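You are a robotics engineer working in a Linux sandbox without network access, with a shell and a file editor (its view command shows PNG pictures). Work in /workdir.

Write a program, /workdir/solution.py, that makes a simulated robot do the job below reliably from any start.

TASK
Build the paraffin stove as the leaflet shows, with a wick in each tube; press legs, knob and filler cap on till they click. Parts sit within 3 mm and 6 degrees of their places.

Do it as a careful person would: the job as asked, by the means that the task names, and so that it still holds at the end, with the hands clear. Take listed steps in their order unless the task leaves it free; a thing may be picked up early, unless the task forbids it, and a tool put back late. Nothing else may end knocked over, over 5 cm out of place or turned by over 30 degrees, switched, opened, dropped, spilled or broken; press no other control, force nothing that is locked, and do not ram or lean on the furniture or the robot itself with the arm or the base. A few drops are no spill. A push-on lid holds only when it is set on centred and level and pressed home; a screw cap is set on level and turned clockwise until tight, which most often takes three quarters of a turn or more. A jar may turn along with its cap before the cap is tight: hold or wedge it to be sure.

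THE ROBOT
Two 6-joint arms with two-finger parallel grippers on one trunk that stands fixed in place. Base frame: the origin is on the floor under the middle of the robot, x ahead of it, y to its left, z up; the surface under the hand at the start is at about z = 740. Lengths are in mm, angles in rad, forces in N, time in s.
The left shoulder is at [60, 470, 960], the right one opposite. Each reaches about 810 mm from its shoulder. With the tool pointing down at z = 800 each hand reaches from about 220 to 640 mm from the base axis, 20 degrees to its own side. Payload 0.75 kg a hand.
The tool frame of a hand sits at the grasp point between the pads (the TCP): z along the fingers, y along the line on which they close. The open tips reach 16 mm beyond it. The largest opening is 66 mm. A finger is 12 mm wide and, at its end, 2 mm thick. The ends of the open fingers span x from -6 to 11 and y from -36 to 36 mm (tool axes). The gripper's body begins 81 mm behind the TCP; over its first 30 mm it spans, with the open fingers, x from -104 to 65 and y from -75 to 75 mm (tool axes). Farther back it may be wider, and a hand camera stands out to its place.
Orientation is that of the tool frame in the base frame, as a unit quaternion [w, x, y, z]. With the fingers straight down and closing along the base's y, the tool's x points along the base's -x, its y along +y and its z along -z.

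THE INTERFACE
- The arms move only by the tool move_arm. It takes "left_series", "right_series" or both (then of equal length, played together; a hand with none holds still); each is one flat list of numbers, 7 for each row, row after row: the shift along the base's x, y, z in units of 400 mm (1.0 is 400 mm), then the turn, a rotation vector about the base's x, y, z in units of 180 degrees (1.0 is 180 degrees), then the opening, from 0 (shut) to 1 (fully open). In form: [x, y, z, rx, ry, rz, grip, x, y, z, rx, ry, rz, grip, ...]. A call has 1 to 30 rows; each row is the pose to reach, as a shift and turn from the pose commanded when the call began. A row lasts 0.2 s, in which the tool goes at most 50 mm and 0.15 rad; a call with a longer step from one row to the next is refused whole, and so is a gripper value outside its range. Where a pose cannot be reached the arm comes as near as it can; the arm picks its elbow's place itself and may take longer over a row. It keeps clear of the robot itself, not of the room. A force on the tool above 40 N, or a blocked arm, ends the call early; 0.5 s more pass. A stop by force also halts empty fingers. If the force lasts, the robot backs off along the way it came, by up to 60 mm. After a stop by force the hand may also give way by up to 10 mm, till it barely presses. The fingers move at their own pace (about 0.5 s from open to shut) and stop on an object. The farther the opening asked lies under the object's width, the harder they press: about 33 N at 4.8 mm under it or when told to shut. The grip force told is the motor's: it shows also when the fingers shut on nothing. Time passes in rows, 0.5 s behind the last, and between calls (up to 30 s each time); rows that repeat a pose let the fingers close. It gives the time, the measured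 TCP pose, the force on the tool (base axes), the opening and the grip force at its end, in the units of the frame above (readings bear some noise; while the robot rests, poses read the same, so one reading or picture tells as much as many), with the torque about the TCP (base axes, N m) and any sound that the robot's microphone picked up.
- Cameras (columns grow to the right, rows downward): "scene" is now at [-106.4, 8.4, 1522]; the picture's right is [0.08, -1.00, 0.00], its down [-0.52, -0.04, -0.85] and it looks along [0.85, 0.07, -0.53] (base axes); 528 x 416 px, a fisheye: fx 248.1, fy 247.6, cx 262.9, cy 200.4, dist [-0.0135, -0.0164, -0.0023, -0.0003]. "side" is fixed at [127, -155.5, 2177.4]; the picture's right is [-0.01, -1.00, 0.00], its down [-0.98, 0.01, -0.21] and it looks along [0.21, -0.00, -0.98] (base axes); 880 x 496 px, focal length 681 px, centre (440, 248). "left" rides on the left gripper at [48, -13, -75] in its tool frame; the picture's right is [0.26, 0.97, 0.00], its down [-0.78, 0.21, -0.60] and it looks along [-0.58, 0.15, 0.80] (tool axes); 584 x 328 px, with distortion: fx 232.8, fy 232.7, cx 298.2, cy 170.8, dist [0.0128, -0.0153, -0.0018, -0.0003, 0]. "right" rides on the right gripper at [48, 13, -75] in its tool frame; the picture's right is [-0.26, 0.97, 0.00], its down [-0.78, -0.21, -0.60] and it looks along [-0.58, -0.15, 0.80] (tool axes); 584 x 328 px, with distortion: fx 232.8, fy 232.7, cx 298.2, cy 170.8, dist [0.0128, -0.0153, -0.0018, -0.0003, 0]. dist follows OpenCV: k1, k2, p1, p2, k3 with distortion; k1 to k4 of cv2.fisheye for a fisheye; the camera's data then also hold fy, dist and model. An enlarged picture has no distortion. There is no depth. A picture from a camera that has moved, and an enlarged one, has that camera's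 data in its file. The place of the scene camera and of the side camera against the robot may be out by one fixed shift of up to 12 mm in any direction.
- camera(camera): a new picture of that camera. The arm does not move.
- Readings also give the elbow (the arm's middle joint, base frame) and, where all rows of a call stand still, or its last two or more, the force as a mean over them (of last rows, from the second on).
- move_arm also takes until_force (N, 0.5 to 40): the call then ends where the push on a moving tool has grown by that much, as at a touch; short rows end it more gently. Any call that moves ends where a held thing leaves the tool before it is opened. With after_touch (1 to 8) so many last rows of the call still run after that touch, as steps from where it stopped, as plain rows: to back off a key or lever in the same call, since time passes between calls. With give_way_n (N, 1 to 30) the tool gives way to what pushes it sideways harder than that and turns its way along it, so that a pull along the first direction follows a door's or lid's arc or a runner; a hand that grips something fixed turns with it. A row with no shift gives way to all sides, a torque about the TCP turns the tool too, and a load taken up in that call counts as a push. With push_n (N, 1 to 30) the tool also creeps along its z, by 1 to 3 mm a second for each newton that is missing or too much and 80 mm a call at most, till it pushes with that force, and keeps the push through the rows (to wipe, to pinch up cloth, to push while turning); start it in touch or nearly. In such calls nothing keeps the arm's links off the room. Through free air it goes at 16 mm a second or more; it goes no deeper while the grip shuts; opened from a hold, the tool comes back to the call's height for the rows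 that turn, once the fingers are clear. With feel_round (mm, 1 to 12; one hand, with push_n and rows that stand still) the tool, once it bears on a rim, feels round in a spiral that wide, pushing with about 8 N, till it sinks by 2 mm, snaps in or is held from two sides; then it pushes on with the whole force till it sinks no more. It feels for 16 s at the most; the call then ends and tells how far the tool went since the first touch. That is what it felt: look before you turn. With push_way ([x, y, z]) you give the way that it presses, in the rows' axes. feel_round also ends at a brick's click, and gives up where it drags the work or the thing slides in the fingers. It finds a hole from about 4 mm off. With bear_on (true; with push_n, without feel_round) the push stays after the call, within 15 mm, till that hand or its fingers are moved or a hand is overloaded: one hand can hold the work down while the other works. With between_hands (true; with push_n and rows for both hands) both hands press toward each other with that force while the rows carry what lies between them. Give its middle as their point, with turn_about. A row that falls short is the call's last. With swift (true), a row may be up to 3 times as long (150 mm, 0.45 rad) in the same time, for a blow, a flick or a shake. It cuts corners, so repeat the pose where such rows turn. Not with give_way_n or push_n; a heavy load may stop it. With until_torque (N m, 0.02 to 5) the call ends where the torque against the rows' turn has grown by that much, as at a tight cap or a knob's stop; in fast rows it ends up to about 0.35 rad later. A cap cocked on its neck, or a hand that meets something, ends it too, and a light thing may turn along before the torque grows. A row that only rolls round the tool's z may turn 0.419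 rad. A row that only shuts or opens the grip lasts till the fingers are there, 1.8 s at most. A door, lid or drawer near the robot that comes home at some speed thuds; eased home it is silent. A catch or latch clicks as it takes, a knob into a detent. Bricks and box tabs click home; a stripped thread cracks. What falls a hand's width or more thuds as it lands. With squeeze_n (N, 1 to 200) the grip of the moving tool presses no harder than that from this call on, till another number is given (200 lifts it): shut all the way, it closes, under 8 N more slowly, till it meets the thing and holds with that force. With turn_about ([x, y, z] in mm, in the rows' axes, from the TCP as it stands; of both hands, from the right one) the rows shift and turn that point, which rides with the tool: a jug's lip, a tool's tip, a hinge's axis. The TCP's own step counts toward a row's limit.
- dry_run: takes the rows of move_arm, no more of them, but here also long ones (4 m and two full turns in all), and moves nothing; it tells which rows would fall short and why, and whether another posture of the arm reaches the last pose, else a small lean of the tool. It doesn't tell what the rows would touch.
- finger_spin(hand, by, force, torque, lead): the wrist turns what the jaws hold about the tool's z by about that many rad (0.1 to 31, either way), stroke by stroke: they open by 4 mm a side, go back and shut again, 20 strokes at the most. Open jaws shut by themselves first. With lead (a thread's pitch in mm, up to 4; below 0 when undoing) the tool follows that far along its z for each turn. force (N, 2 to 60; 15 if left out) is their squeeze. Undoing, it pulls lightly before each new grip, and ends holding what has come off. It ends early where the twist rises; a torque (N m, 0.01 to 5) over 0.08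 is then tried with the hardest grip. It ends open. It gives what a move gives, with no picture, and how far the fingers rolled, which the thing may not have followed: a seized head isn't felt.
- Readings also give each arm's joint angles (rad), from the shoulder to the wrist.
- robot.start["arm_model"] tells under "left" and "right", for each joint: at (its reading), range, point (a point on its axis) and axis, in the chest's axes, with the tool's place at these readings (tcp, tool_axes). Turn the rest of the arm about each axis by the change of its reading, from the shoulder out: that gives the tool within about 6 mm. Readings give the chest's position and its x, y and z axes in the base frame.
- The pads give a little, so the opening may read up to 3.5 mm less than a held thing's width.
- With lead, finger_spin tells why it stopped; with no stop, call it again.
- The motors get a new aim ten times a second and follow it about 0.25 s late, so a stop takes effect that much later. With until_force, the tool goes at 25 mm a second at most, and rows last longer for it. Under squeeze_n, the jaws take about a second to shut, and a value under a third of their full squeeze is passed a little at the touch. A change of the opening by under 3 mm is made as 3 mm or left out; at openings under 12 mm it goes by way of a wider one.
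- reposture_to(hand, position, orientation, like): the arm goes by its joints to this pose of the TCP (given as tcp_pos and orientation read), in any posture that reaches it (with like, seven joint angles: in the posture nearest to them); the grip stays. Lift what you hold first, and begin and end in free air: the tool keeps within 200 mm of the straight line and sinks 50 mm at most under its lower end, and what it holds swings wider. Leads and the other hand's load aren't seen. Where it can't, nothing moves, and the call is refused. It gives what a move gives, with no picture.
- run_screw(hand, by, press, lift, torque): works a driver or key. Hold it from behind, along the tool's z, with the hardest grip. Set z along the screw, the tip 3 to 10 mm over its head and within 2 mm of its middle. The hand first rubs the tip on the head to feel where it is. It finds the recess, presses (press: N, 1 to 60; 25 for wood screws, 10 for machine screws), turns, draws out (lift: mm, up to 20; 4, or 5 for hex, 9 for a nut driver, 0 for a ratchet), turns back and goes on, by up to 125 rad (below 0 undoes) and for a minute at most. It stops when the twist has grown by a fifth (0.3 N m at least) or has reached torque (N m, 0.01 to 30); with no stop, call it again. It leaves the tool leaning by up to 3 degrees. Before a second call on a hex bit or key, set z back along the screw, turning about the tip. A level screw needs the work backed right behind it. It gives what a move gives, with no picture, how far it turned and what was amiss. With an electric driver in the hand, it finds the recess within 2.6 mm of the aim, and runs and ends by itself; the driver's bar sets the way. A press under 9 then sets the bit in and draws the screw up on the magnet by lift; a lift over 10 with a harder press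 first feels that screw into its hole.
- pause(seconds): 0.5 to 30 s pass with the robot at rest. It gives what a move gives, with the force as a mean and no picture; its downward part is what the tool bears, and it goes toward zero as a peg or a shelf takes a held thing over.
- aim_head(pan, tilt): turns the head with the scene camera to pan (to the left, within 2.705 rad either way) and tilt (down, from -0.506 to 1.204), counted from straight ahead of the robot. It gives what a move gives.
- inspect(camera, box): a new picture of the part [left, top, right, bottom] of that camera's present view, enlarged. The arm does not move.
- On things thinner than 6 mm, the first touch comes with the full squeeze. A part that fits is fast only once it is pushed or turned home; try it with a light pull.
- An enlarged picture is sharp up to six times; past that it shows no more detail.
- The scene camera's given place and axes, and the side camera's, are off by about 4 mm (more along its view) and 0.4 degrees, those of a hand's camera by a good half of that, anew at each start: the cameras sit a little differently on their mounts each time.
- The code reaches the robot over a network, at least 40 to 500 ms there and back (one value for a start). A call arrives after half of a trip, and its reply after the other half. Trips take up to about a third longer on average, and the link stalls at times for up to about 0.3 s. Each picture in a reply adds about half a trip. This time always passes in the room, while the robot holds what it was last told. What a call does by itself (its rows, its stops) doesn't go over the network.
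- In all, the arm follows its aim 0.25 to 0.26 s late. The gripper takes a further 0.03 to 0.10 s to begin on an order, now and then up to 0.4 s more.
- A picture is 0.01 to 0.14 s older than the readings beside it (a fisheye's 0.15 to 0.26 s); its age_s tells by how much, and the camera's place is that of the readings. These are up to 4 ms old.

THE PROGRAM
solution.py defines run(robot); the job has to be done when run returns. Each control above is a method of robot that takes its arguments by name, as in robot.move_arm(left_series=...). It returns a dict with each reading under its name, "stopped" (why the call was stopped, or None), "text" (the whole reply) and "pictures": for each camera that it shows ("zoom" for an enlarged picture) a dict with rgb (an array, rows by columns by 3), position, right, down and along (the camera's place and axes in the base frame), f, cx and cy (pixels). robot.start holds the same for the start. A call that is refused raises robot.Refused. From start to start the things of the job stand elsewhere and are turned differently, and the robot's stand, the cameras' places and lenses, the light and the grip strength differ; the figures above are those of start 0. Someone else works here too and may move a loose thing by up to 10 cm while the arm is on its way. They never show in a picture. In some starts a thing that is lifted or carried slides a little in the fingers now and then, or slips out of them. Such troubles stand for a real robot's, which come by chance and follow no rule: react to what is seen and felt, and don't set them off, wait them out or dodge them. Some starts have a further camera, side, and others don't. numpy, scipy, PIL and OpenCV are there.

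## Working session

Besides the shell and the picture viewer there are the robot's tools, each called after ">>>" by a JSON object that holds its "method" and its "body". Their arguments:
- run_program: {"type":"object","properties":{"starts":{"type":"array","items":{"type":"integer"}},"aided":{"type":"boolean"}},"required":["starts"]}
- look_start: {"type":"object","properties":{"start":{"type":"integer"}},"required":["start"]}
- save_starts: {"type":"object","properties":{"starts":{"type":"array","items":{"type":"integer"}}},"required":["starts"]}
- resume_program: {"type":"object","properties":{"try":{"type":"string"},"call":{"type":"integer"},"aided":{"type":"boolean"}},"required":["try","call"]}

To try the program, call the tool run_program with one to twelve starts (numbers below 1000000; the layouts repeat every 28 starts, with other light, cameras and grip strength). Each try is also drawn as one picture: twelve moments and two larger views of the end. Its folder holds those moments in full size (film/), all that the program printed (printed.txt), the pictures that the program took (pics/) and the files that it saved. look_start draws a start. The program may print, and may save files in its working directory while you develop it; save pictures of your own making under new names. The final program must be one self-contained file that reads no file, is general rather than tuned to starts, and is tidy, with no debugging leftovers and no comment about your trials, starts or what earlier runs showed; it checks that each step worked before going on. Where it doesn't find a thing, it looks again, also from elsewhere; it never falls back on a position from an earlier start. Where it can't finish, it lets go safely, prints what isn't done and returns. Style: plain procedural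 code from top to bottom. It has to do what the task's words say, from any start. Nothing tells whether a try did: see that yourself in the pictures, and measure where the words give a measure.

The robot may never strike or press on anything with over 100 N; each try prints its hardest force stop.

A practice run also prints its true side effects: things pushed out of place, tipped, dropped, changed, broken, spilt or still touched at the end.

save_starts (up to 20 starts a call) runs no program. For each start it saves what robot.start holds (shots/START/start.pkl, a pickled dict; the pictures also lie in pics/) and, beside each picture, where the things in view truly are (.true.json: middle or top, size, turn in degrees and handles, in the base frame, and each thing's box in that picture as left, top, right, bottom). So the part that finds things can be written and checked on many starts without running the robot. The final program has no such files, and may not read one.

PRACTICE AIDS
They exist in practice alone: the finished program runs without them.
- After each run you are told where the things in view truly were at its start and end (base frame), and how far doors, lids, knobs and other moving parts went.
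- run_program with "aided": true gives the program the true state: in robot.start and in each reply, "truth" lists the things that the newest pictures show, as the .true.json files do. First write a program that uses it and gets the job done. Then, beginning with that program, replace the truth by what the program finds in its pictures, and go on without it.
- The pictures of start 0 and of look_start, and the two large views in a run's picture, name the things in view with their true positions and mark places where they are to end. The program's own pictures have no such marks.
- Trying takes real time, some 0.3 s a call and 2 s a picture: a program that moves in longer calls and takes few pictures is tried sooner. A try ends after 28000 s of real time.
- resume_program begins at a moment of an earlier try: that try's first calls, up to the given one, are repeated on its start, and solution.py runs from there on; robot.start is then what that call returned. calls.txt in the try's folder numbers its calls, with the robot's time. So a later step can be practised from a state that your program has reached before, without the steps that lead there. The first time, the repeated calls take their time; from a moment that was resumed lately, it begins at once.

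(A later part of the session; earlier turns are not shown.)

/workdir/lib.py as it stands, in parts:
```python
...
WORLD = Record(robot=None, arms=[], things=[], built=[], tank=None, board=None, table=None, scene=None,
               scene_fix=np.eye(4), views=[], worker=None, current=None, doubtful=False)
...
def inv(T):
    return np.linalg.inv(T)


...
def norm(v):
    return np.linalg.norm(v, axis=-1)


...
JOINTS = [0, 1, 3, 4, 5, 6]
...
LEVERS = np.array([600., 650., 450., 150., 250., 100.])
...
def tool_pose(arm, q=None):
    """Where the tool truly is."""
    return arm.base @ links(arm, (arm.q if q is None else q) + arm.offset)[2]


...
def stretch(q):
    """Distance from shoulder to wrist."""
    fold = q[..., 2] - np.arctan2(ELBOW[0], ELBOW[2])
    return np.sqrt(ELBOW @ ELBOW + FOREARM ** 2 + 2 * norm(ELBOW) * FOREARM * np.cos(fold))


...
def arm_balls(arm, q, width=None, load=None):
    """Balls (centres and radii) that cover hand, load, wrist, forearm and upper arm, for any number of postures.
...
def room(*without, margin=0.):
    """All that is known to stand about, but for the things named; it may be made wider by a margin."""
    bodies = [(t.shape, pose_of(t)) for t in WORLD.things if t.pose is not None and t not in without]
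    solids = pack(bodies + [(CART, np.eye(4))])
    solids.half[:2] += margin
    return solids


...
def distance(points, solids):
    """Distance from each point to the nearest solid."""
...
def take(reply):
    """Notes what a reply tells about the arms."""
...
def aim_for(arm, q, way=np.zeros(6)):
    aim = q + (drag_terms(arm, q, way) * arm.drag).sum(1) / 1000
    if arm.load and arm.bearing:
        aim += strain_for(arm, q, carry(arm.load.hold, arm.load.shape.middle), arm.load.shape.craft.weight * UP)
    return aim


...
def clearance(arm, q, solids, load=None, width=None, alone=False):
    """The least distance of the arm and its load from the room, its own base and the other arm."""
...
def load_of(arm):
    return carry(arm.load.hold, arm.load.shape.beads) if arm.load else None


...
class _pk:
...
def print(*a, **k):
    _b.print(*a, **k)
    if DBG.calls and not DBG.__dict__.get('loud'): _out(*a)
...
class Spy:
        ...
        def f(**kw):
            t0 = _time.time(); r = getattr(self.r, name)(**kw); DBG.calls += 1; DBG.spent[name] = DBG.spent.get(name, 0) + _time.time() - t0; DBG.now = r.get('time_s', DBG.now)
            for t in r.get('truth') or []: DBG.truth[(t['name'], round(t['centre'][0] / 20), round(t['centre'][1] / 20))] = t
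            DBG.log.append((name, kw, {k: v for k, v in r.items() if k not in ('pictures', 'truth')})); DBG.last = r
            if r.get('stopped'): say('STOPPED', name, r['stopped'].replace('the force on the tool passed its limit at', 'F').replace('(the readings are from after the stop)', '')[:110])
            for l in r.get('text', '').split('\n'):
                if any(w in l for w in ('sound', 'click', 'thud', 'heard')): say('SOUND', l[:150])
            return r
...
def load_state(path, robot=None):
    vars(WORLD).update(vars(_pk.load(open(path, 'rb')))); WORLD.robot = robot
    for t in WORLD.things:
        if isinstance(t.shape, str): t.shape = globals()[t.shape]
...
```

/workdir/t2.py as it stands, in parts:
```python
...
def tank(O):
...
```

```bash
cd /workdir && cat > t41.py <<'EOF'
import sys,glob; from lib import *; import lib
d=sys.argv[1]; side=sys.argv[2]; st=sys.argv[3]; name=sys.argv[4]; fitn=int(sys.argv[5]); grip=int(sys.argv[6])
log,fits,truth=lib._pk.load(open(d+'/log.pkl','rb'))
load_state(glob.glob(d+f'/{st}_*.state')[0])
arm=[a for a in WORLD.arms if a.side==side][0]
t=[t for t in WORLD.things if t.name==name][0]
t.pose=[f for f in fits if f['n']==fitn][0]['pose']
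take(log[grip-1][2]); t.hold=inv(tool_pose(arm))@t.pose; t.arm=arm; arm.load=t
a,b=int(sys.argv[7]),int(sys.argv[8])
take(log[a-1][2]); q0=arm.q; take(log[b-1][2]); q1=arm.q
like=np.array(log[b-1][1]['like'])[JOINTS]*arm.signs
print(q0,q1,like, log[b-1][2]['text'][:300])
T=inv(WORLD.tank.pose)
for s in np.linspace(0,1,21):
    q=q0+s*(like-q0); P=T@tool_pose(arm,q)@t.hold
    C,R=arm_balls(arm,q,load=load_of(arm)); dd=(distance(C,room(t))-R)[:-3]
    print(round(s,2),P[:3,3],P[:3,2],round(float(clearance(arm,q,room(t),load_of(arm))),1),round(float(dd.min()),1),dd.argmin(),len(dd), round(float(stretch(q))))
EOF
grep -n "fit2[45][0-9] SHIELD" runs/030_start54/say.txt | head -3; python3 t41.py runs/030_start54 right s12 "wind shield" 250 511 512 514; grep "INNER" runs/030_start51/say.txt | head -3
```

```text
340:[506]   fit249 SHIELD [506] sc 0.82 n 168 [-1.64  1.21  1.1 ] [0.09 0.28 0.  ]
341:[508]   fit250 SHIELD [506, 508] sc 0.83 n 271 [-0.34  0.08 -0.04] [-0.03 -0.27 -0.  ]
349:[523]   fit257 SHIELD [519] sc 0.14 n 208 [ 3.51 -1.    0.88] [ 0.48 -6.1   0.18]
[ 0.5   0.67  1.37 -0.95  1.09  1.75] [ 0.85  0.5   1.03 -0.71  1.1   1.04] [ 0.86  0.45  1.02 -0.7   1.1   1.03] time_s: 723.1
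left_tcp_pos: [503.7, 71.1, 965.4]
left_orientation: [0.036, -0.014, 0.856, -0.516]
left_wrist_force: [1.7, -0.8, 0.0]
left_ft_torque: [0.01, -0.04, 0.03]
left_grip_width: 65.9
left_grip_force: 0.1
left_joint angles: [0.48, 0.56, 0.0, 1.436, 1.274, 0.899, -0.234]
left_elbow: [246.0, 37
0.0 [ 120.16 -264.23   51.05] [-0.   -0.01  1.  ] 50.5 50.5 119 265 505
0.05 [ 118.98 -248.87   60.89] [ 0.   -0.01  1.  ] 57.8 57.8 105 265 508
0.1 [ 117.26 -233.58   70.9 ] [ 0.   -0.01  1.  ] 44.1 44.1 104 265 511
0.15 [ 115.01 -218.39   81.06] [ 0.   -0.02  1.  ] 31.6 31.6 104 265 514
0.2 [ 112.22 -203.31   91.38] [ 0.   -0.02  1.  ] 20.4 20.4 103 265 516
0.25 [ 108.91 -188.37  101.85] [ 0.   -0.03  1.  ] 13.8 13.8 102 265 519
0.3 [ 105.07 -173.59  112.47] [ 0.   -0.03  1.  ] 7.4 7.4 227 265 522
0.35 [ 100.71 -159.    123.24] [-0.   -0.03  1.  ] 3.3 3.3 101 265 525
0.4 [  95.84 -144.62  134.14] [-0.   -0.03  1.  ] 2.4 2.4 100 265 527
0.45 [  90.46 -130.46  145.17] [-0.   -0.04  1.  ] 5.0 5.0 124 265 530
0.5 [  84.58 -116.55  156.33] [-0.   -0.04  1.  ] 11.2 11.2 124 265 532
0.55 [  78.21 -102.92  167.6 ] [-0.01 -0.04  1.  ] 11.9 11.9 107 265 535
0.6 [ 71.36 -89.58 179.  ] [-0.01 -0.04  1.  ] 1.0 1.0 108 265 537
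0.65 [ 64.05 -76.55 190.5 ] [-0.01 -0.04  1.  ] 2.1 2.1 109 265 540
0.7 [ 56.28 -63.86 202.1 ] [-0.02 -0.05  1.  ] 1.2 1.2 108 265 542
0.75 [ 48.07 -51.52 213.8 ] [-0.02 -0.05  1.  ] 3.7 3.7 110 265 545
0.8 [ 39.43 -39.55 225.59] [-0.02 -0.05  1.  ] 10.0 10.0 110 265 547
0.85 [ 30.37 -27.97 237.46] [-0.03 -0.05  1.  ] 17.6 21.4 110 265 549
0.9 [ 20.92 -16.8  249.4 ] [-0.04 -0.06  1.  ] 8.3 33.0 110 265 551
0.95 [ 11.08  -6.06 261.41] [-0.04 -0.06  1.  ] 2.6 45.2 111 265 554
1.0 [  0.88   4.25 273.49] [-0.05 -0.06  1.  ] -1.0 56.6 113 265 556
[14]   fit36 INNER [10] sc 0.86 n 137 [-1.35 -0.29  1.07] [ 0.47  0.58 -0.  ]
[14]   fit37 INNER [9] sc 0.51 n 111 [ 0.55  3.2  -1.21] [3.75 1.03 0.  ]
[14]   fit38 INNER [14] sc 0.19 n 91 [ 1.59 -2.75  0.28] [-3.54 -4.62  0.02]
```

```bash
cd /workdir && cat >> t41.py <<'EOF'
print('nominal')
take(log[a-1][2]); goal=like.copy()
for _ in range(4): goal=goal+like-aim_for(arm,goal,0.8*np.clip((goal-arm.q)/0.02,-1,1))
ends=np.array([q0,goal]); load=load_of(arm); solids=room(t)
spare=clearance(arm,ends,solids,load)-3; print(spare, clearance(arm,ends,solids,load,alone=True))
path=np.linspace(q0,goal,int(norm((goal-q0)*LEVERS)/25)+3); growth=0.15*norm((path[:,None]-ends)*LEVERS)
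print(clearance(arm,path,solids,load,alone=True)); print((spare+growth).min(1))
EOF
python3 t41.py runs/030_start54 right s12 "wind shield" 250 511 512 514 | sed -n '/nominal/,$p';  sed -n '/wick 10/,/^\[447\]/p' runs/030_start51/say.txt | cut -c1-150
```

```text
nominal
[ 47.51 -22.03] [50.51 29.69]
[50.51 51.66 32.58 17.13  9.05  3.04  7.06 16.47 -0.38  0.87  0.67  0.85  9.04 29.69]
[ 22.56  19.13  15.7   12.27   8.84   5.41   1.98  -1.45  -4.88  -8.31 -11.74 -15.17 -18.6  -22.03]
[427] === DONE wick 10 time 647.5 real 1086.17
[427] state s10_427
[431]   fit216 INNER [431] sc 0.71 n 156 [-2.72 -1.19 -0.47] [-0.41 -0.93 -0.  ]
[433]   fit217 INNER [431, 433] sc 0.69 n 287 [-0.09 -0.06  0.05] [-0.12  0.07 -0.  ]
[436] pick_up inner sleeve left 0.7 t60d h66 width 56.6 [-2.4, 5.1, 0.1]
[437]   fit218 STOVE [437] sc 0.66 n 614 [-0.02 -0.    0.  ] [-0.    0.   -0.02]
[439] STOPPED reposture_to stopped (left hand): F 50 N ; the commanded pose is now the measured one
[446]   fit219 STOVE [446] sc 0.66 n 12 [ 0.07 -0.26  0.03] [ 0.02 -0.01 -0.  ]
[446]   fit220 STOVE [446] sc 0.00 n 0 [0. 0. 0.] [0. 0. 0.]
[447]   fit221 STOVE [447] sc 0.61 n 370 [-0.97  0.03 -0.6 ] [-0.43  0.17 -0.1 ]
```

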